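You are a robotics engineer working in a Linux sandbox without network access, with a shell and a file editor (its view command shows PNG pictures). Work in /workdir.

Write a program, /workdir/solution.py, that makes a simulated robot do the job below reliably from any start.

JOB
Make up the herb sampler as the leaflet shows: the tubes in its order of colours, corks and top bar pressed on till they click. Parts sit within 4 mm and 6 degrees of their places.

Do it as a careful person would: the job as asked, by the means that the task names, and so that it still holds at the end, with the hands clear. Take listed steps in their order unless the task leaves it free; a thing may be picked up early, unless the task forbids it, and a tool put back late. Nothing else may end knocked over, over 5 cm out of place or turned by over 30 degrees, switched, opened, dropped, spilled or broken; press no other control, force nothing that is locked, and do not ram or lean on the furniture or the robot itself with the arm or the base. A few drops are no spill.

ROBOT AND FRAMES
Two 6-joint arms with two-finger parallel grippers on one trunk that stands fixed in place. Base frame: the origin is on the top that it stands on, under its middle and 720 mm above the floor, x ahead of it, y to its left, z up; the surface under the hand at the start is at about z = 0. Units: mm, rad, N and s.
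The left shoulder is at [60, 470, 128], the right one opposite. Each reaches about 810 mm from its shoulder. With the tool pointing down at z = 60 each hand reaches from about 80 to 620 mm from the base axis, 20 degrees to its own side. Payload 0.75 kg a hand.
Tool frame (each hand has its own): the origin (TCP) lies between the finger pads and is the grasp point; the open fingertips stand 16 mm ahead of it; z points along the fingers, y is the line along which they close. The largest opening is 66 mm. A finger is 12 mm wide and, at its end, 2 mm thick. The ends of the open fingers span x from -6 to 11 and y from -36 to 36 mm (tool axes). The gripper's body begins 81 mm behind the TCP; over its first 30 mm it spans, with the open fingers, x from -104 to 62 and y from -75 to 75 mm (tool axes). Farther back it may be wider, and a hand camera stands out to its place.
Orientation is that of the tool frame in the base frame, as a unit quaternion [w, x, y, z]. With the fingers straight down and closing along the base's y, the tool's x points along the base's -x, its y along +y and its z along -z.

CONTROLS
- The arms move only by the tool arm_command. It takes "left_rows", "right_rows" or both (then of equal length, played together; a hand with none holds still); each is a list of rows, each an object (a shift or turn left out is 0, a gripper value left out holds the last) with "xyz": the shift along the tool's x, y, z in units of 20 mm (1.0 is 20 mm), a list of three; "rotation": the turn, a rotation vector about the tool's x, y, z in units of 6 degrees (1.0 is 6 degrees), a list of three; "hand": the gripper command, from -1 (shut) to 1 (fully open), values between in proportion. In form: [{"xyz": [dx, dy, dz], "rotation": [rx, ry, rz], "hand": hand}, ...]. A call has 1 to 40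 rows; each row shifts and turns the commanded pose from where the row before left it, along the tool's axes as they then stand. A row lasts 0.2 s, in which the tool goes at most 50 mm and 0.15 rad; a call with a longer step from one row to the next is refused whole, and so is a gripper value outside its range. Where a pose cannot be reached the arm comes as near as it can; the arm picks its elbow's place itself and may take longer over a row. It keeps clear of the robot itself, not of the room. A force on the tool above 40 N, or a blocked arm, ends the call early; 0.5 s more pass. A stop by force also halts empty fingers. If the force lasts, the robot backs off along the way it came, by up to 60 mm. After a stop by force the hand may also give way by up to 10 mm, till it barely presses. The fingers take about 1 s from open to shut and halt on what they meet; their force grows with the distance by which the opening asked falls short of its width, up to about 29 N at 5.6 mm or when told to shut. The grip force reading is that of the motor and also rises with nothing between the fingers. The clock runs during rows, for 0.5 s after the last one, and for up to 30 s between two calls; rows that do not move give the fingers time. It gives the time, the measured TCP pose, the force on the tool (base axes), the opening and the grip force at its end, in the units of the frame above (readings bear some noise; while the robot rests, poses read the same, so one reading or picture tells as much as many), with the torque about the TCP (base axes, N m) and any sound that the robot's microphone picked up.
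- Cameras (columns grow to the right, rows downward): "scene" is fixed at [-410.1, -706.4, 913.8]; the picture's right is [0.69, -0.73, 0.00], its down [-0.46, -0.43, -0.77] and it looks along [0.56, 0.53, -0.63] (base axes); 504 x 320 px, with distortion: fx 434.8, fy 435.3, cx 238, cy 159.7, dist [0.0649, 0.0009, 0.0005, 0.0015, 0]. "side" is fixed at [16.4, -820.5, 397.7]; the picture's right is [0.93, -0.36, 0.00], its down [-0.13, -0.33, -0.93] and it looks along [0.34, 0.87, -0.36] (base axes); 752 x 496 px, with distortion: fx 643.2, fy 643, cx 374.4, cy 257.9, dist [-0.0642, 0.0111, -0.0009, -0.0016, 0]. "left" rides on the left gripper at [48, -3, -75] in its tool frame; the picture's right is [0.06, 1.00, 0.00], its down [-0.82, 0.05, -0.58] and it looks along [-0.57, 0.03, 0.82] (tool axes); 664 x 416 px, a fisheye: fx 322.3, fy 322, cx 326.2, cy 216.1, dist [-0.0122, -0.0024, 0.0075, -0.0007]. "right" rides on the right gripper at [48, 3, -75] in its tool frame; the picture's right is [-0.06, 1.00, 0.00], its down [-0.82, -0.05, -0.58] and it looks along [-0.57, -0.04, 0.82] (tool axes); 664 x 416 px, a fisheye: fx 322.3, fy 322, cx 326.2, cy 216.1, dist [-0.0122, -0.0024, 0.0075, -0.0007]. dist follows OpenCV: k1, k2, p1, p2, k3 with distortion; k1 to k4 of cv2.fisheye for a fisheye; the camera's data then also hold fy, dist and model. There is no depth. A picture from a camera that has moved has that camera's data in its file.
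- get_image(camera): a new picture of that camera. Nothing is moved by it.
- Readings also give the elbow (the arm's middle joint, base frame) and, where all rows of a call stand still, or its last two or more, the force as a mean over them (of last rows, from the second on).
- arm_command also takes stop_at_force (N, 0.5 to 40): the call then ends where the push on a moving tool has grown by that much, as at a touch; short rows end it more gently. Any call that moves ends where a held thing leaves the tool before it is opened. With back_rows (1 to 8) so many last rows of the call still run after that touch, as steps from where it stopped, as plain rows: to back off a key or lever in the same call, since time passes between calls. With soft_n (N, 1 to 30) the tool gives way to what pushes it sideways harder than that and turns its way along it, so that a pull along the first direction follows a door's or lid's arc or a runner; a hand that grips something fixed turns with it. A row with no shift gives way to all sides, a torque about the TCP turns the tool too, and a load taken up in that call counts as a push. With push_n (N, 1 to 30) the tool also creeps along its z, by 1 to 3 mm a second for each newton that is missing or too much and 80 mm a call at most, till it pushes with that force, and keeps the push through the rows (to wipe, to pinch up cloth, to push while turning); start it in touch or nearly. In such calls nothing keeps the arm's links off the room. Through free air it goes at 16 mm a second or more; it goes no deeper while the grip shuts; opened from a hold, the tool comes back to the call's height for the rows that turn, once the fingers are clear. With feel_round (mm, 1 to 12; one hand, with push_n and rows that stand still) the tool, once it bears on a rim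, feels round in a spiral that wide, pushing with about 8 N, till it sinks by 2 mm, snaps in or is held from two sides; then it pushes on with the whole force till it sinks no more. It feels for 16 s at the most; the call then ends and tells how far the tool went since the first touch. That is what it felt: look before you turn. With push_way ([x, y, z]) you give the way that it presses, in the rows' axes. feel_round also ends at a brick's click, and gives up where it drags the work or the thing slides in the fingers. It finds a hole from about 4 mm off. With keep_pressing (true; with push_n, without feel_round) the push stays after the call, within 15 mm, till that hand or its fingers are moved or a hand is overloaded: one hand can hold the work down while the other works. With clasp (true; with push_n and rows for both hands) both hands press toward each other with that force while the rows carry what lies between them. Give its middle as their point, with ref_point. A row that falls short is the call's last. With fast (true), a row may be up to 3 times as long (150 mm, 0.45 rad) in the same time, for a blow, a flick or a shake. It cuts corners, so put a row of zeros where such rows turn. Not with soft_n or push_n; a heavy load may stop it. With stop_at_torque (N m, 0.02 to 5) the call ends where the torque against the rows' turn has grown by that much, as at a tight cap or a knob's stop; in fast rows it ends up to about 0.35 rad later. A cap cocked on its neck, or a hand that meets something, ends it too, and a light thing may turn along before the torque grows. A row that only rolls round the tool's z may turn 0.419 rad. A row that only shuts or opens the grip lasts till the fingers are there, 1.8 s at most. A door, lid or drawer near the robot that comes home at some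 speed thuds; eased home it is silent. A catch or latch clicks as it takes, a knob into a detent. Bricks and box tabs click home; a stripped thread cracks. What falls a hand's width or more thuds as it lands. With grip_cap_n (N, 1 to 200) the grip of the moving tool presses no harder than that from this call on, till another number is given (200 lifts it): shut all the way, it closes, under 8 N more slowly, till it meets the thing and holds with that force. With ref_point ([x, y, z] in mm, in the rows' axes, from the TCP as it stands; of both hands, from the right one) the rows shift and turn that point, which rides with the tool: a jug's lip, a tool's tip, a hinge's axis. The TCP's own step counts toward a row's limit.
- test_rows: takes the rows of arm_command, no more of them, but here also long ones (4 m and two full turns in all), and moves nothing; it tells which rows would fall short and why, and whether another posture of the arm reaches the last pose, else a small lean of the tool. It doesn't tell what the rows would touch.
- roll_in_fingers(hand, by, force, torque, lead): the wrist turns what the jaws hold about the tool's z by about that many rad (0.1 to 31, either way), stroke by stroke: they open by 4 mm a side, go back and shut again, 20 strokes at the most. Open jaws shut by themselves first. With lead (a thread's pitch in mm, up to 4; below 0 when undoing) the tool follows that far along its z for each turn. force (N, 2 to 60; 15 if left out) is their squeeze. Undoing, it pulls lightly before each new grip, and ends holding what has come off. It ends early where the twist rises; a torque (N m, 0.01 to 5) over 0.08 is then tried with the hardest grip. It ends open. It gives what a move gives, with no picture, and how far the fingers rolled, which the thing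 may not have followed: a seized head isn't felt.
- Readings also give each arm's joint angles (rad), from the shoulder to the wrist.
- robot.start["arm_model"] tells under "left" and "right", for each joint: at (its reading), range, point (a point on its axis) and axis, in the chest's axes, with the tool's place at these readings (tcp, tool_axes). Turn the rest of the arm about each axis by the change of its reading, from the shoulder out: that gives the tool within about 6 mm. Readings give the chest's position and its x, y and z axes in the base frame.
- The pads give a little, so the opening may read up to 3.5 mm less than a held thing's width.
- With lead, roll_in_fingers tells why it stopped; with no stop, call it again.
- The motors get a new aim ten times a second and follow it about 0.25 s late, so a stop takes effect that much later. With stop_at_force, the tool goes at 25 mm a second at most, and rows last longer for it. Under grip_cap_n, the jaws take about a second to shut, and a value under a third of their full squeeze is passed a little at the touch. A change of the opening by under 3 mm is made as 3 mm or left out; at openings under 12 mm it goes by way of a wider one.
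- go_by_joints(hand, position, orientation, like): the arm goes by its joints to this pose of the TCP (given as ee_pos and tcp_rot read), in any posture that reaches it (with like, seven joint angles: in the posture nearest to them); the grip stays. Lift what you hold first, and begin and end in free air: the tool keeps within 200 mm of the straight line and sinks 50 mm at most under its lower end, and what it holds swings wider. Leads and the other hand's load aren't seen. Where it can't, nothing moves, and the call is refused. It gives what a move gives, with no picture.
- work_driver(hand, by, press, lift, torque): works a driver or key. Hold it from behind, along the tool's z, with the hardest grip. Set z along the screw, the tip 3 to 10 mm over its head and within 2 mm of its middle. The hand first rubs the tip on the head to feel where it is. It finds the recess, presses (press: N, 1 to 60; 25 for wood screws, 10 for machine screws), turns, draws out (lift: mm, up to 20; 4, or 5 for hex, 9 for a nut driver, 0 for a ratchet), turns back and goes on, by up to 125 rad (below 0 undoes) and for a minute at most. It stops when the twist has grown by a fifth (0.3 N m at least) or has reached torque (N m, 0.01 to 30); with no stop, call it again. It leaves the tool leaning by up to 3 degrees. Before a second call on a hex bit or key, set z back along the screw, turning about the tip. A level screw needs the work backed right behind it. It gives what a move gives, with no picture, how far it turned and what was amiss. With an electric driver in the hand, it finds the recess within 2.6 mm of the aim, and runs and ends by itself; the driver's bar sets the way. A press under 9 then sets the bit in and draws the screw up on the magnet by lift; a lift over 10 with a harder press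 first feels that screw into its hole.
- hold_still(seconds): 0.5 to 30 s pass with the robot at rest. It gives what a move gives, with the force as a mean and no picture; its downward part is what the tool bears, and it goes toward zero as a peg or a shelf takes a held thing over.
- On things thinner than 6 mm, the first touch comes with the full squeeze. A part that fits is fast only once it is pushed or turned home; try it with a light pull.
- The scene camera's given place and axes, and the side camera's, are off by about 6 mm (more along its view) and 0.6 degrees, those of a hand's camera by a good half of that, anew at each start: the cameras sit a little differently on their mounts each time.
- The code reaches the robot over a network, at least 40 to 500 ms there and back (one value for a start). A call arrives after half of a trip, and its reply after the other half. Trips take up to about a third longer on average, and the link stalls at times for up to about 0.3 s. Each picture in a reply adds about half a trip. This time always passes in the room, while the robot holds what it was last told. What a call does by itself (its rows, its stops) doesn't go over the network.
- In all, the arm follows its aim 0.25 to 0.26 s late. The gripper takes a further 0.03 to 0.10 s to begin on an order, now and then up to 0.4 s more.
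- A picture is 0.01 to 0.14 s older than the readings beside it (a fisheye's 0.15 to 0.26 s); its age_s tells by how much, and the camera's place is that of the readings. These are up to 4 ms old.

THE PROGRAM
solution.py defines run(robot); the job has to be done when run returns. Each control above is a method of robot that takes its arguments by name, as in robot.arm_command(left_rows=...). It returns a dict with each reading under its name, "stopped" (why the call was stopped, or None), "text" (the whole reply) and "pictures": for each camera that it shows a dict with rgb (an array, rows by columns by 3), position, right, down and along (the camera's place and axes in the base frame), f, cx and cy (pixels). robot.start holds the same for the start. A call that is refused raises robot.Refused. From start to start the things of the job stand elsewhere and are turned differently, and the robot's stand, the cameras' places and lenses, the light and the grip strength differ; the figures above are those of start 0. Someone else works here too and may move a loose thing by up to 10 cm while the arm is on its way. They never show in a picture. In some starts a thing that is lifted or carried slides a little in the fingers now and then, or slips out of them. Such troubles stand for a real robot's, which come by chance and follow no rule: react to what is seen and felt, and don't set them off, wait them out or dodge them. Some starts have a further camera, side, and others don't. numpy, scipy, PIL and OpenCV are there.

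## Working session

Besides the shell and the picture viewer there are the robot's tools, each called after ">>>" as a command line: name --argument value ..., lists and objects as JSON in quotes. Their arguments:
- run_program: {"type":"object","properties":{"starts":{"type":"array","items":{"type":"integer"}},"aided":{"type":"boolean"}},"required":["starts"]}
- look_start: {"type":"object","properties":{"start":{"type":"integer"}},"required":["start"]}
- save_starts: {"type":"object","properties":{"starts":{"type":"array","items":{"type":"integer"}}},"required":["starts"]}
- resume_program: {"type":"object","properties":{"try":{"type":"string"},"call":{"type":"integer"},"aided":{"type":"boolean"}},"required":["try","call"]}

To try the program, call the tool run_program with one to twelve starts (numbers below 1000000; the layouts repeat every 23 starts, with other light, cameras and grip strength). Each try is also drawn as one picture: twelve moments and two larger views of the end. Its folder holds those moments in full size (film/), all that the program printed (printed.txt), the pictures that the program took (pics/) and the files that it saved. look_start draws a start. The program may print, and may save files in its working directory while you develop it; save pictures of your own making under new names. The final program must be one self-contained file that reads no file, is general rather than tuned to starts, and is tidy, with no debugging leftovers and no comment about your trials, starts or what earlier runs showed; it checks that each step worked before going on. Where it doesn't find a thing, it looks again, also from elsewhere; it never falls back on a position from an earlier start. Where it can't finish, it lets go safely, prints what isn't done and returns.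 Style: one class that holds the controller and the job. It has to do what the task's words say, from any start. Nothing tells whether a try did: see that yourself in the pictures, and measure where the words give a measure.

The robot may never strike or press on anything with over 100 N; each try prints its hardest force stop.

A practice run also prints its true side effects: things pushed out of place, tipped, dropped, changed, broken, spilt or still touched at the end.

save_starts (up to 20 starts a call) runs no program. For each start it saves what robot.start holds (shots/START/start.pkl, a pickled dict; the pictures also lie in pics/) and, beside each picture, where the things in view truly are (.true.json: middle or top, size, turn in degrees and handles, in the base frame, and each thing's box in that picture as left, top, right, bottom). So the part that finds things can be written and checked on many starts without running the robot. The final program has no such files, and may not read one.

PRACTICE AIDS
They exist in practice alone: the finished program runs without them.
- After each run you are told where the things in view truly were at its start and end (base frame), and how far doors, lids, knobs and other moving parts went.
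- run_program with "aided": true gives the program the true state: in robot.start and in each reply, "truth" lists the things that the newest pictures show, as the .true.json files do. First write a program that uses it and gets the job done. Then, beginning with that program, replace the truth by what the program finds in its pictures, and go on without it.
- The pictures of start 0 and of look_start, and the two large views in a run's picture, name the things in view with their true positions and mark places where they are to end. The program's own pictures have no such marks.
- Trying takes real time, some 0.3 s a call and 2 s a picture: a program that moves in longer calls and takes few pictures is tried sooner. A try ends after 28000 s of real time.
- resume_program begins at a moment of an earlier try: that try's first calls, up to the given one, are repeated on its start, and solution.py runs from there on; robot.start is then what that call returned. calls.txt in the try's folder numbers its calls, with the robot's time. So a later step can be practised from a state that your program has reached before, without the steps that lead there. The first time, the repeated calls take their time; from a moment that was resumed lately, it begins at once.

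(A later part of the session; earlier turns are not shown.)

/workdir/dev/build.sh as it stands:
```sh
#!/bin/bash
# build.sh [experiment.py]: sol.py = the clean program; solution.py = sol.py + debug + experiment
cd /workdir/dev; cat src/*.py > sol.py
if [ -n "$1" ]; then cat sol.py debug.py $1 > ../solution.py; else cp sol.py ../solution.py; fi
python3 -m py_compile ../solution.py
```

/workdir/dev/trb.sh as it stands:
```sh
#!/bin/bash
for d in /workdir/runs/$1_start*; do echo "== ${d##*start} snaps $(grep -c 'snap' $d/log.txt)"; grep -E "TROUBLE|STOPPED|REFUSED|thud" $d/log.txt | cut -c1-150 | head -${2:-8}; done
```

View /tmp/a.png

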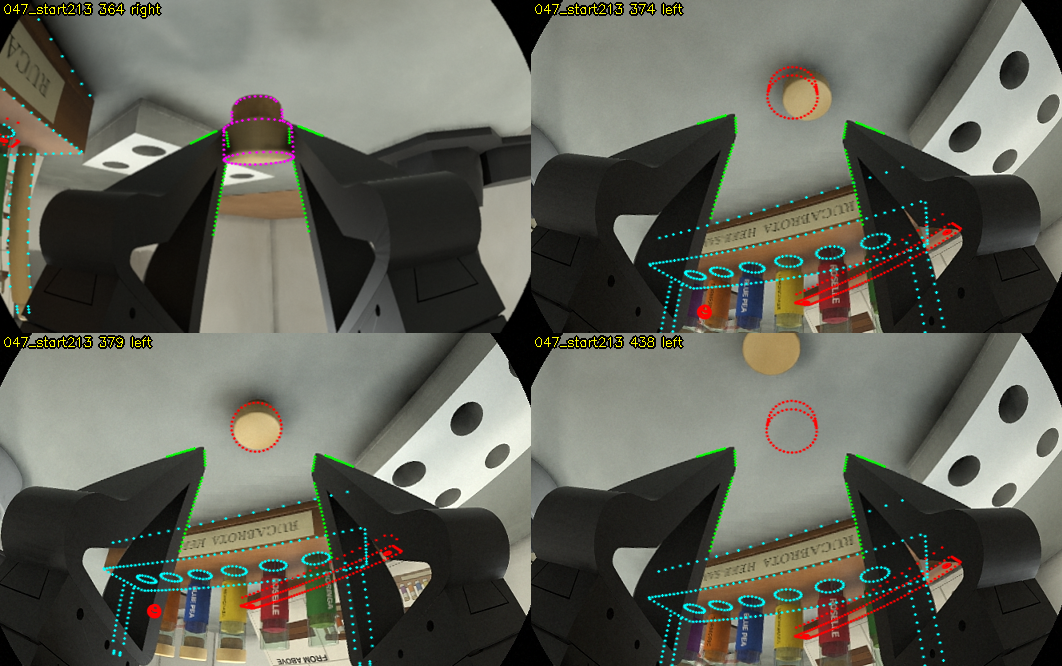

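>>> run_program --starts '[216,217,218,219,220,221,222,223,224,225,226,227]'

```text
start 216: the program ran to its end; ended at 932 s after 494 calls; force stops 0; side effects: none; picture: runs/048_start216/film.png
truly, at the start (base frame, mm): teak tube stand middle [330.0, 68.0, 73.0], turned -81.0 degrees; moringa tube middle [338.0, 438.0, 61.0], turned -54.0 degrees; roselle tube middle [289.0, 403.0, 61.0], turned -54.0 degrees; lemongrass tube middle [405.0, 344.0, 61.0], turned -54.0 degrees; blue pea tube middle [323.0, 356.0, 61.0], turned -54.0 degrees; turmeric tube middle [356.0, 309.0, 61.0], turned -54.0 degrees; basil tube middle [371.0, 391.0, 61.0], turned -54.0 degrees; cork middle [285.0, -154.0, 18.0], turned 99.0 degrees; cork middle [322.0, -206.0, 18.0], turned 17.0 degrees; cork middle [323.0, -266.0, 18.0], turned 36.0 degrees; cork middle [344.0, -145.0, 18.0], turned 99.0 degrees; cork middle [372.0, -185.0, 18.0], turned 177.0 degrees; cork middle [374.0, -253.0, 18.0], turned 31.0 degrees; top bar middle [446.0, 51.0, 8.0], turned -90.0 degrees; small parts board middle [323.0, -205.0, 3.0], turned -81.0 degrees; filling block middle [347.0, 374.0, 13.0], turned -54.0 degrees
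truly, at the end (base frame, mm): teak tube stand middle [330.0, 68.0, 73.0], turned -81.0 degrees; moringa tube middle [315.0, 172.0, 65.0], turned -114.0 degrees; roselle tube middle [321.0, 130.0, 65.0], turned -90.0 degrees; lemongrass tube middle [327.0, 88.0, 65.0], turned -85.0 degrees; blue pea tube middle [334.0, 47.0, 65.0], turned -96.0 degrees; turmeric tube middle [340.0, 5.0, 65.0], turned -86.0 degrees; basil tube middle [346.0, -35.0, 65.0], turned -105.0 degrees; cork middle [340.0, 5.0, 121.0], turned 98.0 degrees; cork middle [315.0, 172.0, 121.0], turned 68.0 degrees; cork middle [321.0, 130.0, 121.0], turned 65.0 degrees; cork middle [334.0, 47.0, 121.0], turned 59.0 degrees; cork middle [346.0, -35.0, 121.0], turned -156.0 degrees; cork middle [327.0, 88.0, 121.0], turned 95.0 degrees; top bar middle [330.0, 68.0, 142.0], turned -81.0 degrees; filling block middle [346.0, 374.0, 13.0], turned -54.0 degrees; tea towel middle [347.0, -429.0, 15.0], its own corners [[223.0, -391.0, 1.0], [210.0, -513.0, 1.0], [485.0, -526.0, 1.0], [499.0, -384.0, 1.0]], 44% lying open

start 217: the program ran to its end; ended at 893 s after 505 calls; force stops 0; side effects: none; picture: runs/048_start217/film.png
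truly, at the start (base frame, mm): teak tube stand middle [349.0, 16.0, 73.0], turned -95.0 degrees; moringa tube middle [353.0, 378.0, 61.0], turned -90.0 degrees; roselle tube middle [293.0, 379.0, 61.0], turned -90.0 degrees; lemongrass tube middle [353.0, 262.0, 61.0], turned -90.0 degrees; blue pea tube middle [293.0, 321.0, 61.0], turned -90.0 degrees; turmeric tube middle [293.0, 263.0, 61.0], turned -90.0 degrees; basil tube middle [353.0, 320.0, 61.0], turned -90.0 degrees; cork middle [277.0, -186.0, 13.0], turned -143.0 degrees; cork middle [311.0, -260.0, 18.0], turned 16.0 degrees; cork middle [336.0, -344.0, 18.0], turned 174.0 degrees; cork middle [368.0, -215.0, 18.0], turned 95.0 degrees; cork middle [389.0, -257.0, 18.0], turned 72.0 degrees; cork middle [271.0, -319.0, 12.0], turned 17.0 degrees; top bar middle [441.0, 144.0, 8.0], turned -92.0 degrees; small parts board middle [343.0, -273.0, 3.0], turned -85.0 degrees; sampler leaflet middle [602.0, -83.0, 133.0], turned -95.0 degrees
truly, at the end (base frame, mm): teak tube stand middle [271.0, 0.0, 73.0], turned -94.0 degrees; moringa tube middle [278.0, 105.0, 65.0], turned -154.0 degrees; roselle tube middle [275.0, 63.0, 65.0], turned -137.0 degrees; lemongrass tube middle [272.0, 21.0, 65.0], turned -118.0 degrees; blue pea tube middle [270.0, -21.0, 65.0], turned -136.0 degrees; turmeric tube middle [266.0, -62.0, 65.0], turned -97.0 degrees; basil tube middle [264.0, -104.0, 65.0], turned -161.0 degrees; cork middle [278.0, 105.0, 121.0], turned 70.0 degrees; cork middle [264.0, -104.0, 121.0], turned 32.0 degrees; cork middle [275.0, 63.0, 121.0], turned 161.0 degrees; cork middle [270.0, -21.0, 121.0], turned 82.0 degrees; cork middle [266.0, -62.0, 121.0], turned 97.0 degrees; cork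 middle [272.0, 21.0, 121.0], turned 53.0 degrees; top bar middle [271.0, 0.0, 142.0], turned -94.0 degrees; filling block middle [322.0, 321.0, 13.0], turned -90.0 degrees; tea towel middle [347.0, -479.0, 15.0], its own corners [[223.0, -441.0, 1.0], [210.0, -563.0, 1.0], [485.0, -576.0, 1.0], [499.0, -434.0, 1.0]], 44% lying open

start 218: the program ran to its end; ended at 1085 s after 504 calls; force stops 0; side effects: none; picture: runs/048_start218/film.png
truly, at the start (base frame, mm): teak tube stand middle [273.0, 106.0, 73.0], turned 100.0 degrees; moringa tube middle [350.0, 465.0, 61.0], turned -89.0 degrees; roselle tube middle [290.0, 464.0, 61.0], turned -89.0 degrees; lemongrass tube middle [352.0, 349.0, 61.0], turned -89.0 degrees; blue pea tube middle [291.0, 406.0, 61.0], turned -89.0 degrees; turmeric tube middle [292.0, 348.0, 61.0], turned -89.0 degrees; basil tube middle [351.0, 407.0, 61.0], turned -89.0 degrees; cork middle [308.0, -144.0, 18.0], turned 90.0 degrees; cork middle [308.0, -200.0, 18.0], turned 90.0 degrees; cork middle [311.0, -297.0, 13.0], turned -17.0 degrees; cork middle [368.0, -144.0, 18.0], turned 90.0 degrees; cork middle [364.0, -209.0, 18.0], turned 135.0 degrees; cork middle [368.0, -256.0, 18.0], turned 90.0 degrees; top bar middle [449.0, -5.0, 8.0], turned 76.0 degrees; small parts board middle [338.0, -200.0, 3.0], turned -90.0 degrees; filling block middle [321.0, 407.0, 13.0], turned -89.0 degrees
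truly, at the end (base frame, mm): teak tube stand middle [273.0, 106.0, 73.0], turned 100.0 degrees; moringa tube middle [292.0, 3.0, 65.0], turned -153.0 degrees; roselle tube middle [285.0, 44.0, 65.0], turned -152.0 degrees; lemongrass tube middle [277.0, 85.0, 65.0], turned -132.0 degrees; blue pea tube middle [269.0, 127.0, 65.0], turned -139.0 degrees; turmeric tube middle [262.0, 167.0, 65.0], turned -112.0 degrees; basil tube middle [255.0, 209.0, 65.0], turned -158.0 degrees; cork middle [285.0, 44.0, 121.0], turned 108.0 degrees; cork middle [292.0, 3.0, 121.0], turned 113.0 degrees; cork middle [255.0, 209.0, 121.0], turned -19.0 degrees; cork middle [277.0, 85.0, 121.0], turned 129.0 degrees; cork middle [269.0, 127.0, 121.0], turned 134.0 degrees; cork middle [262.0, 167.0, 121.0], turned 122.0 degrees; top bar middle [273.0, 106.0, 142.0], turned 100.0 degrees; filling block middle [321.0, 407.0, 13.0], turned -89.0 degrees; tea towel middle [347.0, -429.0, 15.0], its own corners [[223.0, -391.0, 1.0], [210.0, -513.0, 1.0], [485.0, -526.0, 1.0], [500.0, -384.0, 1.0]], 44% lying open

start 219: the program ran to its end; ended at 876 s after 515 calls; force stops 0; side effects: none; picture: runs/048_start219/film.png
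truly, at the start (base frame, mm): teak tube stand middle [306.0, 23.0, 73.0], turned 100.0 degrees; moringa tube middle [389.0, 408.0, 61.0], turned -82.0 degrees; roselle tube middle [329.0, 399.0, 61.0], turned -82.0 degrees; lemongrass tube middle [405.0, 293.0, 61.0], turned -82.0 degrees; blue pea tube middle [337.0, 342.0, 61.0], turned -82.0 degrees; turmeric tube middle [346.0, 285.0, 61.0], turned -82.0 degrees; basil tube middle [397.0, 351.0, 61.0], turned -82.0 degrees; cork middle [266.0, -176.0, 13.0], turned 93.0 degrees; cork middle [320.0, -259.0, 18.0], turned 172.0 degrees; cork middle [308.0, -306.0, 18.0], turned 90.0 degrees; cork middle [380.0, -173.0, 18.0], turned -12.0 degrees; cork middle [368.0, -250.0, 18.0], turned 90.0 degrees; cork middle [366.0, -350.0, 14.0], turned 0.0 degrees; top bar middle [456.0, -126.0, 8.0], turned -79.0 degrees; small parts board middle [338.0, -250.0, 3.0], turned -90.0 degrees; filling block middle [367.0, 346.0, 13.0], turned -82.0 degrees
truly, at the end (base frame, mm): teak tube stand middle [306.0, 23.0, 73.0], turned 100.0 degrees; moringa tube middle [325.0, -81.0, 65.0], turned -136.0 degrees; roselle tube middle [317.0, -40.0, 65.0], turned -132.0 degrees; lemongrass tube middle [310.0, 2.0, 65.0], turned -120.0 degrees; blue pea tube middle [302.0, 43.0, 65.0], turned -121.0 degrees; turmeric tube middle [294.0, 84.0, 65.0], turned -113.0 degrees; basil tube middle [288.0, 126.0, 65.0], turned -141.0 degrees; cork middle [294.0, 84.0, 121.0], turned 123.0 degrees; cork middle [325.0, -81.0, 121.0], turned -156.0 degrees; cork middle [302.0, 43.0, 121.0], turned 127.0 degrees; cork middle [310.0, 2.0, 121.0], turned -29.0 degrees; cork middle [317.0, -40.0, 121.0], turned 110.0 degrees; cork middle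 [288.0, 126.0, 121.0], turned 71.0 degrees; top bar middle [306.0, 23.0, 142.0], turned -80.0 degrees; filling block middle [366.0, 346.0, 13.0], turned -81.0 degrees; tea towel middle [347.0, -479.0, 15.0], its own corners [[223.0, -441.0, 1.0], [210.0, -563.0, 1.0], [485.0, -576.0, 1.0], [500.0, -434.0, 1.0]], 44% lying open

start 220: the program ran to its end; ended at 787 s after 490 calls; force stops 0; side effects: none; picture: runs/048_start220/film.png
truly, at the start (base frame, mm): teak tube stand middle [330.0, -3.0, 73.0], turned -89.0 degrees; moringa tube middle [403.0, 326.0, 61.0], turned -90.0 degrees; roselle tube middle [343.0, 326.0, 61.0], turned -90.0 degrees; lemongrass tube middle [404.0, 210.0, 61.0], turned -90.0 degrees; blue pea tube middle [344.0, 268.0, 61.0], turned -90.0 degrees; turmeric tube middle [344.0, 210.0, 61.0], turned -90.0 degrees; basil tube middle [404.0, 268.0, 61.0], turned -90.0 degrees; cork middle [322.0, -231.0, 18.0], turned -139.0 degrees; cork middle [269.0, -343.0, 12.0], turned -176.0 degrees; cork middle [319.0, -399.0, 13.0], turned -156.0 degrees; cork middle [368.0, -244.0, 18.0], turned 90.0 degrees; cork middle [368.0, -300.0, 18.0], turned 90.0 degrees; cork middle [368.0, -356.0, 18.0], turned 90.0 degrees; top bar middle [446.0, -15.0, 8.0], turned -97.0 degrees; filling block middle [374.0, 268.0, 13.0], turned -90.0 degrees; small parts board middle [338.0, -300.0, 3.0], turned -90.0 degrees
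truly, at the end (base frame, mm): teak tube stand middle [330.0, -3.0, 73.0], turned -89.0 degrees; moringa tube middle [329.0, 102.0, 65.0], turned -141.0 degrees; roselle tube middle [329.0, 60.0, 65.0], turned -121.0 degrees; lemongrass tube middle [330.0, 18.0, 65.0], turned -111.0 degrees; blue pea tube middle [330.0, -24.0, 65.0], turned -126.0 degrees; turmeric tube middle [331.0, -66.0, 65.0], turned -104.0 degrees; basil tube middle [331.0, -108.0, 65.0], turned -133.0 degrees; cork middle [330.0, -24.0, 121.0], turned -105.0 degrees; cork middle [330.0, 18.0, 121.0], turned -146.0 degrees; cork middle [329.0, 102.0, 121.0], turned 71.0 degrees; cork middle [331.0, -66.0, 121.0], turned 114.0 degrees; cork middle [331.0, -108.0, 121.0], turned 121.0 degrees; cork middle [329.0, 60.0, 121.0], turned 128.0 degrees; top bar middle [330.0, -3.0, 142.0], turned -89.0 degrees; small parts board middle [338.0, -300.0, 3.0], turned -90.0 degrees; filling block middle [373.0, 269.0, 13.0], turned -89.0 degrees

start 221: the program ran to its end; ended at 932 s after 485 calls; force stops 0; side effects: none; picture: runs/048_start221/film.png
truly, at the start (base frame, mm): teak tube stand middle [340.0, 37.0, 73.0], turned -92.0 degrees; moringa tube middle [361.0, 402.0, 61.0], turned -88.0 degrees; roselle tube middle [301.0, 399.0, 61.0], turned -88.0 degrees; lemongrass tube middle [366.0, 286.0, 61.0], turned -88.0 degrees; blue pea tube middle [303.0, 341.0, 61.0], turned -88.0 degrees; turmeric tube middle [306.0, 283.0, 61.0], turned -88.0 degrees; basil tube middle [363.0, 344.0, 61.0], turned -88.0 degrees; cork middle [296.0, -216.0, 18.0], turned 98.0 degrees; cork middle [293.0, -284.0, 18.0], turned -24.0 degrees; cork middle [312.0, -326.0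, 18.0], turned 98.0 degrees; cork middle [355.0, -207.0, 18.0], turned 98.0 degrees; cork middle [383.0, -254.0, 18.0], turned 12.0 degrees; cork middle [371.0, -318.0, 18.0], turned 98.0 degrees; top bar middle [444.0, 98.0, 8.0], turned -83.0 degrees; small parts board middle [333.0, -267.0, 3.0], turned -82.0 degrees; filling block middle [333.0, 343.0, 13.0], turned -88.0 degrees
truly, at the end (base frame, mm): teak tube stand middle [340.0, 37.0, 73.0], turned -92.0 degrees; moringa tube middle [343.0, 142.0, 65.0], turned -152.0 degrees; roselle tube middle [343.0, 100.0, 65.0], turned -133.0 degrees; lemongrass tube middle [341.0, 58.0, 65.0], turned -119.0 degrees; blue pea tube middle [340.0, 16.0, 65.0], turned -136.0 degrees; turmeric tube middle [339.0, -26.0, 65.0], turned -98.0 degrees; basil tube middle [337.0, -68.0, 65.0], turned -126.0 degrees; cork middle [339.0, -26.0, 121.0], turned 109.0 degrees; cork middle [341.0, 58.0, 121.0], turned -49.0 degrees; cork middle [343.0, 142.0, 121.0], turned 109.0 degrees; cork middle [340.0, 16.0, 121.0], turned 130.0 degrees; cork middle [337.0, -68.0, 121.0], turned 35.0 degrees; cork middle [343.0, 100.0, 121.0], turned 143.0 degrees; top bar middle [340.0, 37.0, 142.0], turned -92.0 degrees; filling block middle [333.0, 343.0, 13.0], turned -88.0 degrees; tea towel middle [347.0, -479.0, 15.0], its own corners [[223.0, -441.0, 1.0], [210.0, -563.0, 1.0], [485.0, -576.0, 1.0], [499.0, -434.0, 1.0]], 44% lying open

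start 222: the program ran to its end; ended at 1114 s after 513 calls; force stops 0; side effects: none; picture: runs/048_start222/film.png
truly, at the start (base frame, mm): teak tube stand middle [324.0, 59.0, 73.0], turned -85.0 degrees; moringa tube middle [368.0, 406.0, 61.0], turned -74.0 degrees; roselle tube middle [310.0, 390.0, 61.0], turned -74.0 degrees; lemongrass tube middle [400.0, 295.0, 61.0], turned -74.0 degrees; blue pea tube middle [326.0, 334.0, 61.0], turned -74.0 degrees; turmeric tube middle [342.0, 278.0, 61.0], turned -74.0 degrees; basil tube middle [384.0, 351.0, 61.0], turned -74.0 degrees; cork middle [290.0, -137.0, 13.0], turned 167.0 degrees; cork middle [291.0, -240.0, 18.0], turned 83.0 degrees; cork middle [315.0, -341.0, 12.0], turned -175.0 degrees; cork middle [341.0, -169.0, 18.0], turned -165.0 degrees; cork middle [351.0, -247.0, 18.0], turned 83.0 degrees; cork middle [385.0, -302.0, 13.0], turned 107.0 degrees; top bar middle [444.0, 55.0, 8.0], turned -86.0 degrees; small parts board middle [321.0, -244.0, 3.0], turned -97.0 degrees; filling block middle [355.0, 342.0, 13.0], turned -74.0 degrees
truly, at the end (base frame, mm): teak tube stand middle [324.0, 59.0, 73.0], turned -85.0 degrees; moringa tube middle [315.0, 164.0, 65.0], turned -133.0 degrees; roselle tube middle [319.0, 122.0, 65.0], turned -112.0 degrees; lemongrass tube middle [322.0, 80.0, 65.0], turned -102.0 degrees; blue pea tube middle [326.0, 38.0, 65.0], turned -117.0 degrees; turmeric tube middle [330.0, -4.0, 65.0], turned -95.0 degrees; basil tube middle [333.0, -46.0, 65.0], turned -110.0 degrees; cork middle [319.0, 122.0, 121.0], turned 159.0 degrees; cork middle [330.0, -4.0, 121.0], turned 103.0 degrees; cork middle [322.0, 80.0, 121.0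], turned -61.0 degrees; cork middle [326.0, 38.0, 121.0], turned -146.0 degrees; cork middle [333.0, -46.0, 121.0], turned 121.0 degrees; cork middle [315.0, 164.0, 121.0], turned -144.0 degrees; top bar middle [324.0, 59.0, 142.0], turned -85.0 degrees; filling block middle [354.0, 343.0, 13.0], turned -74.0 degrees; tea towel middle [347.0, -479.0, 15.0], its own corners [[223.0, -441.0, 1.0], [210.0, -563.0, 1.0], [485.0, -576.0, 1.0], [500.0, -434.0, 1.0]], 44% lying open

start 223: the program ran to its end; ended at 788 s after 484 calls; force stops 0; side effects: none; picture: runs/048_start223/film.png
truly, at the start (base frame, mm): teak tube stand middle [286.0, -22.0, 73.0], turned -65.0 degrees; moringa tube middle [388.0, 319.0, 61.0], turned -105.0 degrees; roselle tube middle [330.0, 334.0, 61.0], turned -105.0 degrees; lemongrass tube middle [359.0, 207.0, 61.0], turned -105.0 degrees; blue pea tube middle [316.0, 278.0, 61.0], turned -105.0 degrees; turmeric tube middle [301.0, 222.0, 61.0], turned -105.0 degrees; basil tube middle [373.0, 263.0, 61.0], turned -105.0 degrees; cork middle [303.0, -214.0, 12.0], turned 95.0 degrees; cork middle [288.0, -317.0, 14.0], turned -105.0 degrees; cork middle [352.0, -351.0, 18.0], turned 168.0 degrees; cork middle [407.0, -247.0, 18.0], turned 83.0 degrees; cork middle [401.0, -302.0, 18.0], turned 83.0 degrees; cork middle [377.0, -391.0, 12.0], turned -91.0 degrees; top bar middle [439.0, 5.0, 8.0], turned -94.0 degrees; small parts board middle [371.0, -299.0, 3.0], turned -97.0 degrees; filling block middle [345.0, 270.0, 13.0], turned -105.0 degrees
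truly, at the end (base frame, mm): teak tube stand middle [286.0, -22.0, 73.0], turned -65.0 degrees; moringa tube middle [241.0, 73.0, 65.0], turned -144.0 degrees; roselle tube middle [259.0, 35.0, 65.0], turned -143.0 degrees; lemongrass tube middle [277.0, -3.0, 65.0], turned -129.0 degrees; blue pea tube middle [295.0, -40.0, 65.0], turned -133.0 degrees; turmeric tube middle [313.0, -79.0, 65.0], turned -154.0 degrees; basil tube middle [331.0, -117.0, 65.0], turned -137.0 degrees; cork middle [295.0, -40.0, 121.0], turned 108.0 degrees; cork middle [241.0, 73.0, 121.0], turned 53.0 degrees; cork middle [277.0, -3.0, 121.0], turned -114.0 degrees; cork middle [313.0, -79.0, 121.0], turned 120.0 degrees; cork middle [331.0, -117.0, 121.0], turned 142.0 degrees; cork middle [259.0, 35.0, 121.0], turned 39.0 degrees; top bar middle [286.0, -22.0, 142.0], turned -65.0 degrees; filling block middle [344.0, 271.0, 13.0], turned -105.0 degrees; small parts board middle [371.0, -299.0, 3.0], turned -97.0 degrees

start 224: the program ran to its end; ended at 1029 s after 568 calls; force stops 0; side effects: none; picture: runs/048_start224/film.png
truly, at the start (base frame, mm): teak tube stand middle [352.0, 26.0, 73.0], turned -102.0 degrees; moringa tube middle [354.0, 403.0, 61.0], turned -63.0 degrees; roselle tube middle [300.0, 376.0, 61.0], turned -63.0 degrees; lemongrass tube middle [406.0, 300.0, 61.0], turned -63.0 degrees; blue pea tube middle [327.0, 324.0, 61.0], turned -63.0 degrees; turmeric tube middle [353.0, 272.0, 61.0], turned -63.0 degrees; basil tube middle [380.0, 351.0, 61.0], turned -63.0 degrees; cork middle [308.0, -194.0, 18.0], turned 90.0 degrees; cork middle [320.0, -256.0, 18.0], turned 141.0 degrees; cork middle [298.0, -356.0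, 13.0], turned 2.0 degrees; cork middle [377.0, -145.0, 13.0], turned -18.0 degrees; cork middle [412.0, -225.0, 14.0], turned -78.0 degrees; cork middle [368.0, -306.0, 18.0], turned 90.0 degrees; top bar middle [463.0, -135.0, 8.0], turned -87.0 degrees; small parts board middle [338.0, -250.0, 3.0], turned -90.0 degrees; filling block middle [353.0, 338.0, 13.0], turned -63.0 degrees
truly, at the end (base frame, mm): teak tube stand middle [352.0, 26.0, 73.0], turned -102.0 degrees; moringa tube middle [373.0, 129.0, 65.0], turned -137.0 degrees; roselle tube middle [365.0, 87.0, 65.0], turned -113.0 degrees; lemongrass tube middle [356.0, 47.0, 65.0], turned -94.0 degrees; blue pea tube middle [348.0, 5.0, 65.0], turned -120.0 degrees; turmeric tube middle [340.0, -36.0, 65.0], turned -86.0 degrees; basil tube middle [331.0, -77.0, 65.0], turned -129.0 degrees; cork middle [348.0, 5.0, 121.0], turned 106.0 degrees; cork middle [340.0, -36.0, 121.0], turned 164.0 degrees; cork middle [373.0, 129.0, 121.0], turned -47.0 degrees; cork middle [356.0, 47.0, 121.0], turned 58.0 degrees; cork middle [365.0, 87.0, 121.0], turned -41.0 degrees; cork middle [331.0, -77.0, 121.0], turned 126.0 degrees; top bar middle [352.0, 26.0, 142.0], turned -102.0 degrees; filling block middle [353.0, 338.0, 13.0], turned -63.0 degrees; tea towel middle [347.0, -479.0, 15.0], its own corners [[223.0, -441.0, 1.0], [210.0, -563.0, 1.0], [485.0, -576.0, 1.0], [499.0, -434.0, 1.0]], 44% lying open

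start 225: the program ran to its end; ended at 929 s after 530 calls; force stops 0; side effects: none; picture: runs/048_start225/film.png
truly, at the start (base frame, mm): teak tube stand middle [283.0, 67.0, 73.0], turned -104.0 degrees; moringa tube middle [378.0, 391.0, 61.0], turned -94.0 degrees; roselle tube middle [318.0, 396.0, 61.0], turned -94.0 degrees; lemongrass tube middle [370.0, 276.0, 61.0], turned -94.0 degrees; blue pea tube middle [314.0, 338.0, 61.0], turned -94.0 degrees; turmeric tube middle [310.0, 280.0, 61.0], turned -94.0 degrees; basil tube middle [374.0, 334.0, 61.0], turned -94.0 degrees; cork middle [294.0, -207.0, 18.0], turned 23.0 degrees; cork middle [310.0, -255.0, 18.0], turned 87.0 degrees; cork middle [255.0, -318.0, 13.0], turned -89.0 degrees; cork middle [372.0, -202.0, 18.0], turned 87.0 degrees; cork middle [386.0, -244.0, 18.0], turned 5.0 degrees; cork middle [410.0, -353.0, 13.0], turned -131.0 degrees; top bar middle [443.0, 13.0, 8.0], turned -88.0 degrees; small parts board middle [340.0, -256.0, 3.0], turned -93.0 degrees; filling block middle [344.0, 336.0, 13.0], turned -94.0 degrees
truly, at the end (base frame, mm): teak tube stand middle [283.0, 67.0, 73.0], turned -104.0 degrees; moringa tube middle [308.0, 169.0, 65.0], turned -170.0 degrees; roselle tube middle [297.0, 128.0, 65.0], turned -153.0 degrees; lemongrass tube middle [288.0, 87.0, 65.0], turned -121.0 degrees; blue pea tube middle [278.0, 47.0, 65.0], turned -157.0 degrees; turmeric tube middle [268.0, 6.0, 65.0], turned -131.0 degrees; basil tube middle [258.0, -35.0, 65.0], turned -146.0 degrees; cork middle [268.0, 6.0, 121.0], turned 20.0 degrees; cork middle [288.0, 87.0, 121.0], turned 139.0 degrees; cork middle [297.0, 128.0, 121.0], turned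 -51.0 degrees; cork middle [278.0, 47.0, 121.0], turned 63.0 degrees; cork middle [258.0, -35.0, 121.0], turned 32.0 degrees; cork middle [308.0, 169.0, 121.0], turned 145.0 degrees; top bar middle [283.0, 67.0, 142.0], turned -104.0 degrees; filling block middle [344.0, 336.0, 13.0], turned -94.0 degrees; tea towel middle [347.0, -479.0, 15.0], its own corners [[223.0, -441.0, 1.0], [210.0, -563.0, 1.0], [485.0, -576.0, 1.0], [499.0, -434.0, 1.0]], 44% lying open

start 226: the program ran to its end; ended at 975 s after 510 calls; force stops 0; side effects: none; picture: runs/048_start226/film.png
truly, at the start (base frame, mm): teak tube stand middle [327.0, 44.0, 73.0], turned -94.0 degrees; moringa tube middle [368.0, 373.0, 61.0], turned -90.0 degrees; roselle tube middle [308.0, 373.0, 61.0], turned -90.0 degrees; lemongrass tube middle [368.0, 257.0, 61.0], turned -90.0 degrees; blue pea tube middle [308.0, 315.0, 61.0], turned -90.0 degrees; turmeric tube middle [308.0, 257.0, 61.0], turned -90.0 degrees; basil tube middle [368.0, 315.0, 61.0], turned -90.0 degrees; cork middle [287.0, -147.0, 12.0], turned 84.0 degrees; cork middle [303.0, -265.0, 18.0], turned 99.0 degrees; cork middle [269.0, -345.0, 13.0], turned -70.0 degrees; cork middle [366.0, -195.0, 18.0], turned -34.0 degrees; cork middle [362.0, -255.0, 18.0], turned 99.0 degrees; cork middle [424.0, -342.0, 13.0], turned 54.0 degrees; top bar middle [443.0, 130.0, 8.0], turned -87.0 degrees; small parts board middle [332.0, -260.0, 3.0], turned -81.0 degrees; filling block middle [338.0, 315.0, 13.0], turned -90.0 degrees
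truly, at the end (base frame, mm): teak tube stand middle [327.0, 44.0, 73.0], turned -94.0 degrees; moringa tube middle [335.0, 149.0, 65.0], turned -152.0 degrees; roselle tube middle [332.0, 107.0, 65.0], turned -133.0 degrees; lemongrass tube middle [328.0, 65.0, 65.0], turned -118.0 degrees; blue pea tube middle [325.0, 23.0, 65.0], turned -137.0 degrees; turmeric tube middle [323.0, -19.0, 65.0], turned -98.0 degrees; basil tube middle [320.0, -61.0, 65.0], turned -128.0 degrees; cork middle [325.0, 23.0, 121.0], turned 24.0 degrees; cork middle [328.0, 65.0, 121.0], turned 129.0 degrees; cork middle [335.0, 149.0, 121.0], turned 27.0 degrees; cork middle [323.0, -19.0, 121.0], turned -23.0 degrees; cork middle [320.0, -61.0, 121.0], turned 119.0 degrees; cork middle [332.0, 107.0, 121.0], turned 161.0 degrees; top bar middle [327.0, 44.0, 142.0], turned -94.0 degrees; filling block middle [338.0, 315.0, 13.0], turned -90.0 degrees; tea towel middle [347.0, -479.0, 15.0], its own corners [[223.0, -441.0, 1.0], [210.0, -563.0, 1.0], [485.0, -576.0, 1.0], [499.0, -434.0, 1.0]], 44% lying open

start 227: the program ran to its end; ended at 950 s after 498 calls; force stops 0; side effects: none; picture: runs/048_start227/film.png
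truly, at the start (base frame, mm): teak tube stand middle [354.0, 17.0, 73.0], turned -92.0 degrees; moringa tube middle [379.0, 409.0, 61.0], turned -80.0 degrees; roselle tube middle [320.0, 399.0, 61.0], turned -80.0 degrees; lemongrass tube middle [399.0, 295.0, 61.0], turned -80.0 degrees; blue pea tube middle [330.0, 342.0, 61.0], turned -80.0 degrees; turmeric tube middle [340.0, 285.0, 61.0], turned -80.0 degrees; basil tube middle [389.0, 352.0, 61.0], turned -80.0 degrees; cork middle [287.0, -191.0, 18.0], turned 41.0 degrees; cork middle [404.0, -313.0, 12.0], turned 161.0 degrees; cork middle [301.0, -346.0, 13.0], turned -2.0 degrees; cork middle [337.0, -195.0, 18.0], turned -78.0 degrees; cork middle [420.0, -198.0, 13.0], turned 82.0 degrees; cork middle [353.0, -294.0, 18.0], turned 4.0 degrees; top bar middle [435.0, 29.0, 8.0], turned -89.0 degrees; small parts board middle [338.0, -250.0, 3.0], turned -90.0 degrees; filling block middle [359.0, 347.0, 13.0], turned -80.0 degrees
truly, at the end (base frame, mm): teak tube stand middle [354.0, 17.0, 73.0], turned -92.0 degrees; moringa tube middle [359.0, 122.0, 65.0], turned -147.0 degrees; roselle tube middle [357.0, 80.0, 65.0], turned -127.0 degrees; lemongrass tube middle [356.0, 38.0, 65.0], turned -115.0 degrees; blue pea tube middle [353.0, -4.0, 65.0], turned -132.0 degrees; turmeric tube middle [352.0, -46.0, 65.0], turned -94.0 degrees; basil tube middle [351.0, -89.0, 65.0], turned -123.0 degrees; cork middle [353.0, -4.0, 121.0], turned 79.0 degrees; cork middle [356.0, 38.0, 121.0], turned -167.0 degrees; cork middle [359.0, 122.0, 121.0], turned -19.0 degrees; cork middle [352.0, -46.0, 121.0], turned -50.0 degrees; cork middle [357.0, 80.0, 121.0], turned -110.0 degrees; cork middle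 [351.0, -89.0, 121.0], turned 31.0 degrees; top bar middle [354.0, 17.0, 142.0], turned -92.0 degrees; filling block middle [359.0, 347.0, 13.0], turned -80.0 degrees; tea towel middle [347.0, -479.0, 15.0], its own corners [[223.0, -441.0, 1.0], [210.0, -563.0, 1.0], [485.0, -576.0, 1.0], [500.0, -434.0, 1.0]], 44% lying open
```

```bash
cd /workdir/dev; ./trb.sh 048 | cut -c1-200; cat /workdir/runs/048_*/printed.txt | tail -5; cp sol.py final_047.py
```

```text
== 216 snaps 7
[401 759s] TROUBLE in take cork([326.0, -194.5, 20.0] t179) plan(R [16, 50, 0, 0] c20) : the cork has moved
== 217 snaps 7
[139 248s] STOPPED arm_command stopped in row 8 (left hand): the held thing left the tool; the commanded pose is now the measured one
[139 248s] TROUBLE in take tube([358.4, 318.7, 59.4] t0) plan(L [-27, 26, 0, 0] c3) : the tube has slipped out of the fingers
== 218 snaps 7
[173 379s] STOPPED arm_command stopped in row 6 (left hand): the held thing left the tool; the commanded pose is now the measured one
[173 379s] TROUBLE in take tube([357.9, 402.9, 57.7] t0) plan(L [-13, 10, 0, 0] c0) : the tube has slipped out of the fingers
== 219 snaps 7
== 220 snaps 7
== 221 snaps 7
== 222 snaps 7
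[280 583s] TROUBLE in take cork([356.6, -245.6, 14.5] t0) plan(R [37, 10, 0, 0] c5) : the cork is not where it was
== 223 snaps 7
[209 337s] TROUBLE in take cork([300.9, -215.1, 9.7] t1) plan(R [17, 18, 0, 0] c7) : the cork is not where it was
== 224 snaps 7
== 225 snaps 7
[353 582s] TROUBLE in take cork([200.0, -120.0, 13.8] t92) plan(R [90, 50, 0, 0] c26) : the cork is not where it was
== 226 snaps 7
== 227 snaps 7
```

View /workdir/runs/048_start218/film.png

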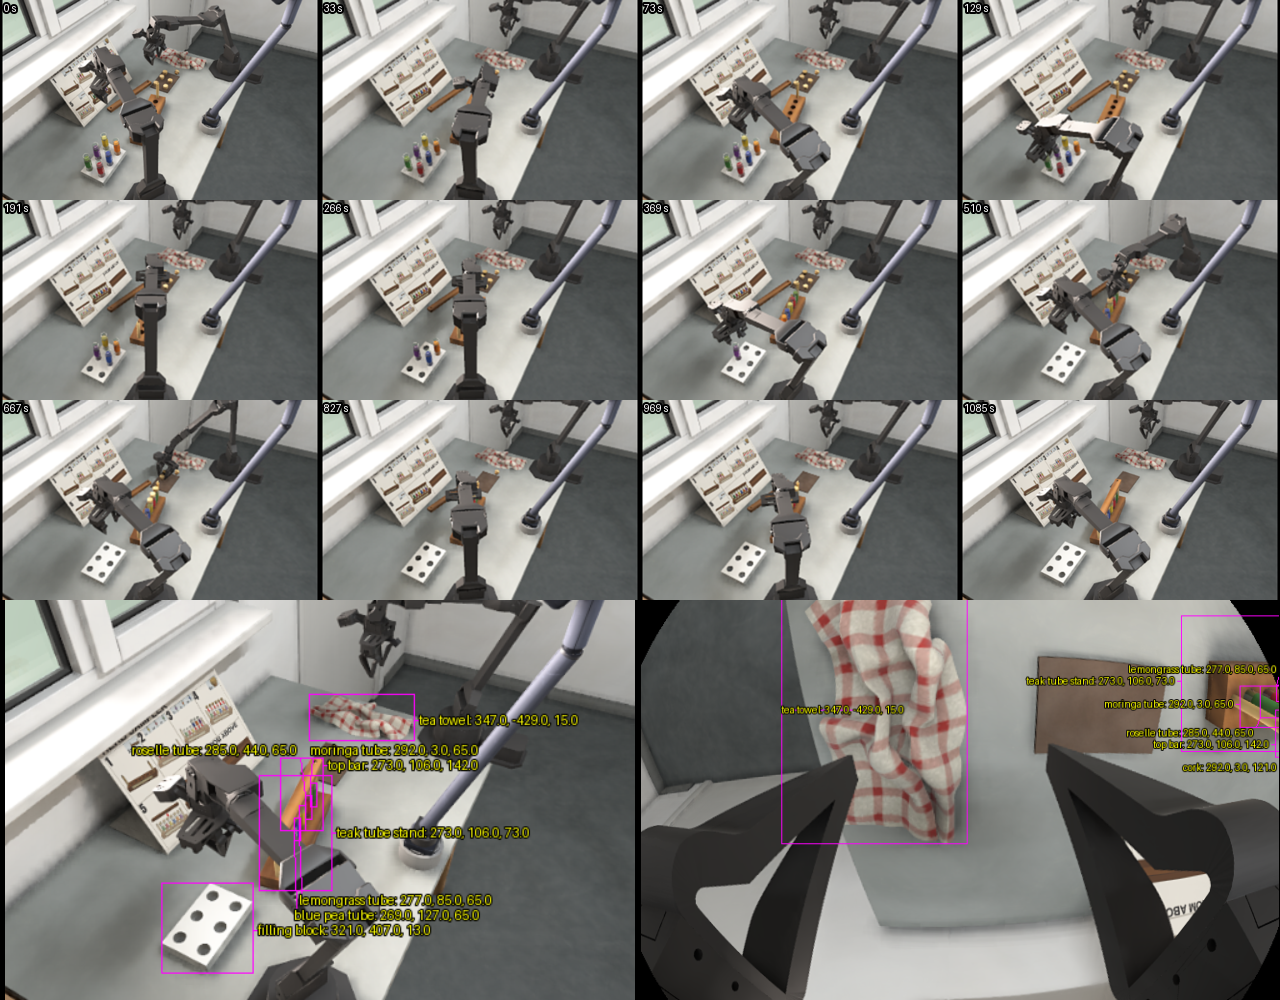

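```bash
cd /workdir/dev; ./build.sh; grep -n -i -E "open\(|pickle|debug|truth|start ?[0-9]|trial|run 0" ../solution.py | grep -v "opening(" | head; grep -n "print(" ../solution.py; tail -6 ../solution.py; wc -l ../solution.py; cmp ../solution.py final_047.py && echo same
```

```text
1898:            print(f"Stopped, because {trouble}. Not done: {missing}.")
1902:            print(f"The hands are not clear, because {trouble}.")
        except Trouble as trouble:
            print(f"The hands are not clear, because {trouble}.")


def run(robot):
    HerbSampler(robot).run()
1906 ../solution.py
same
```

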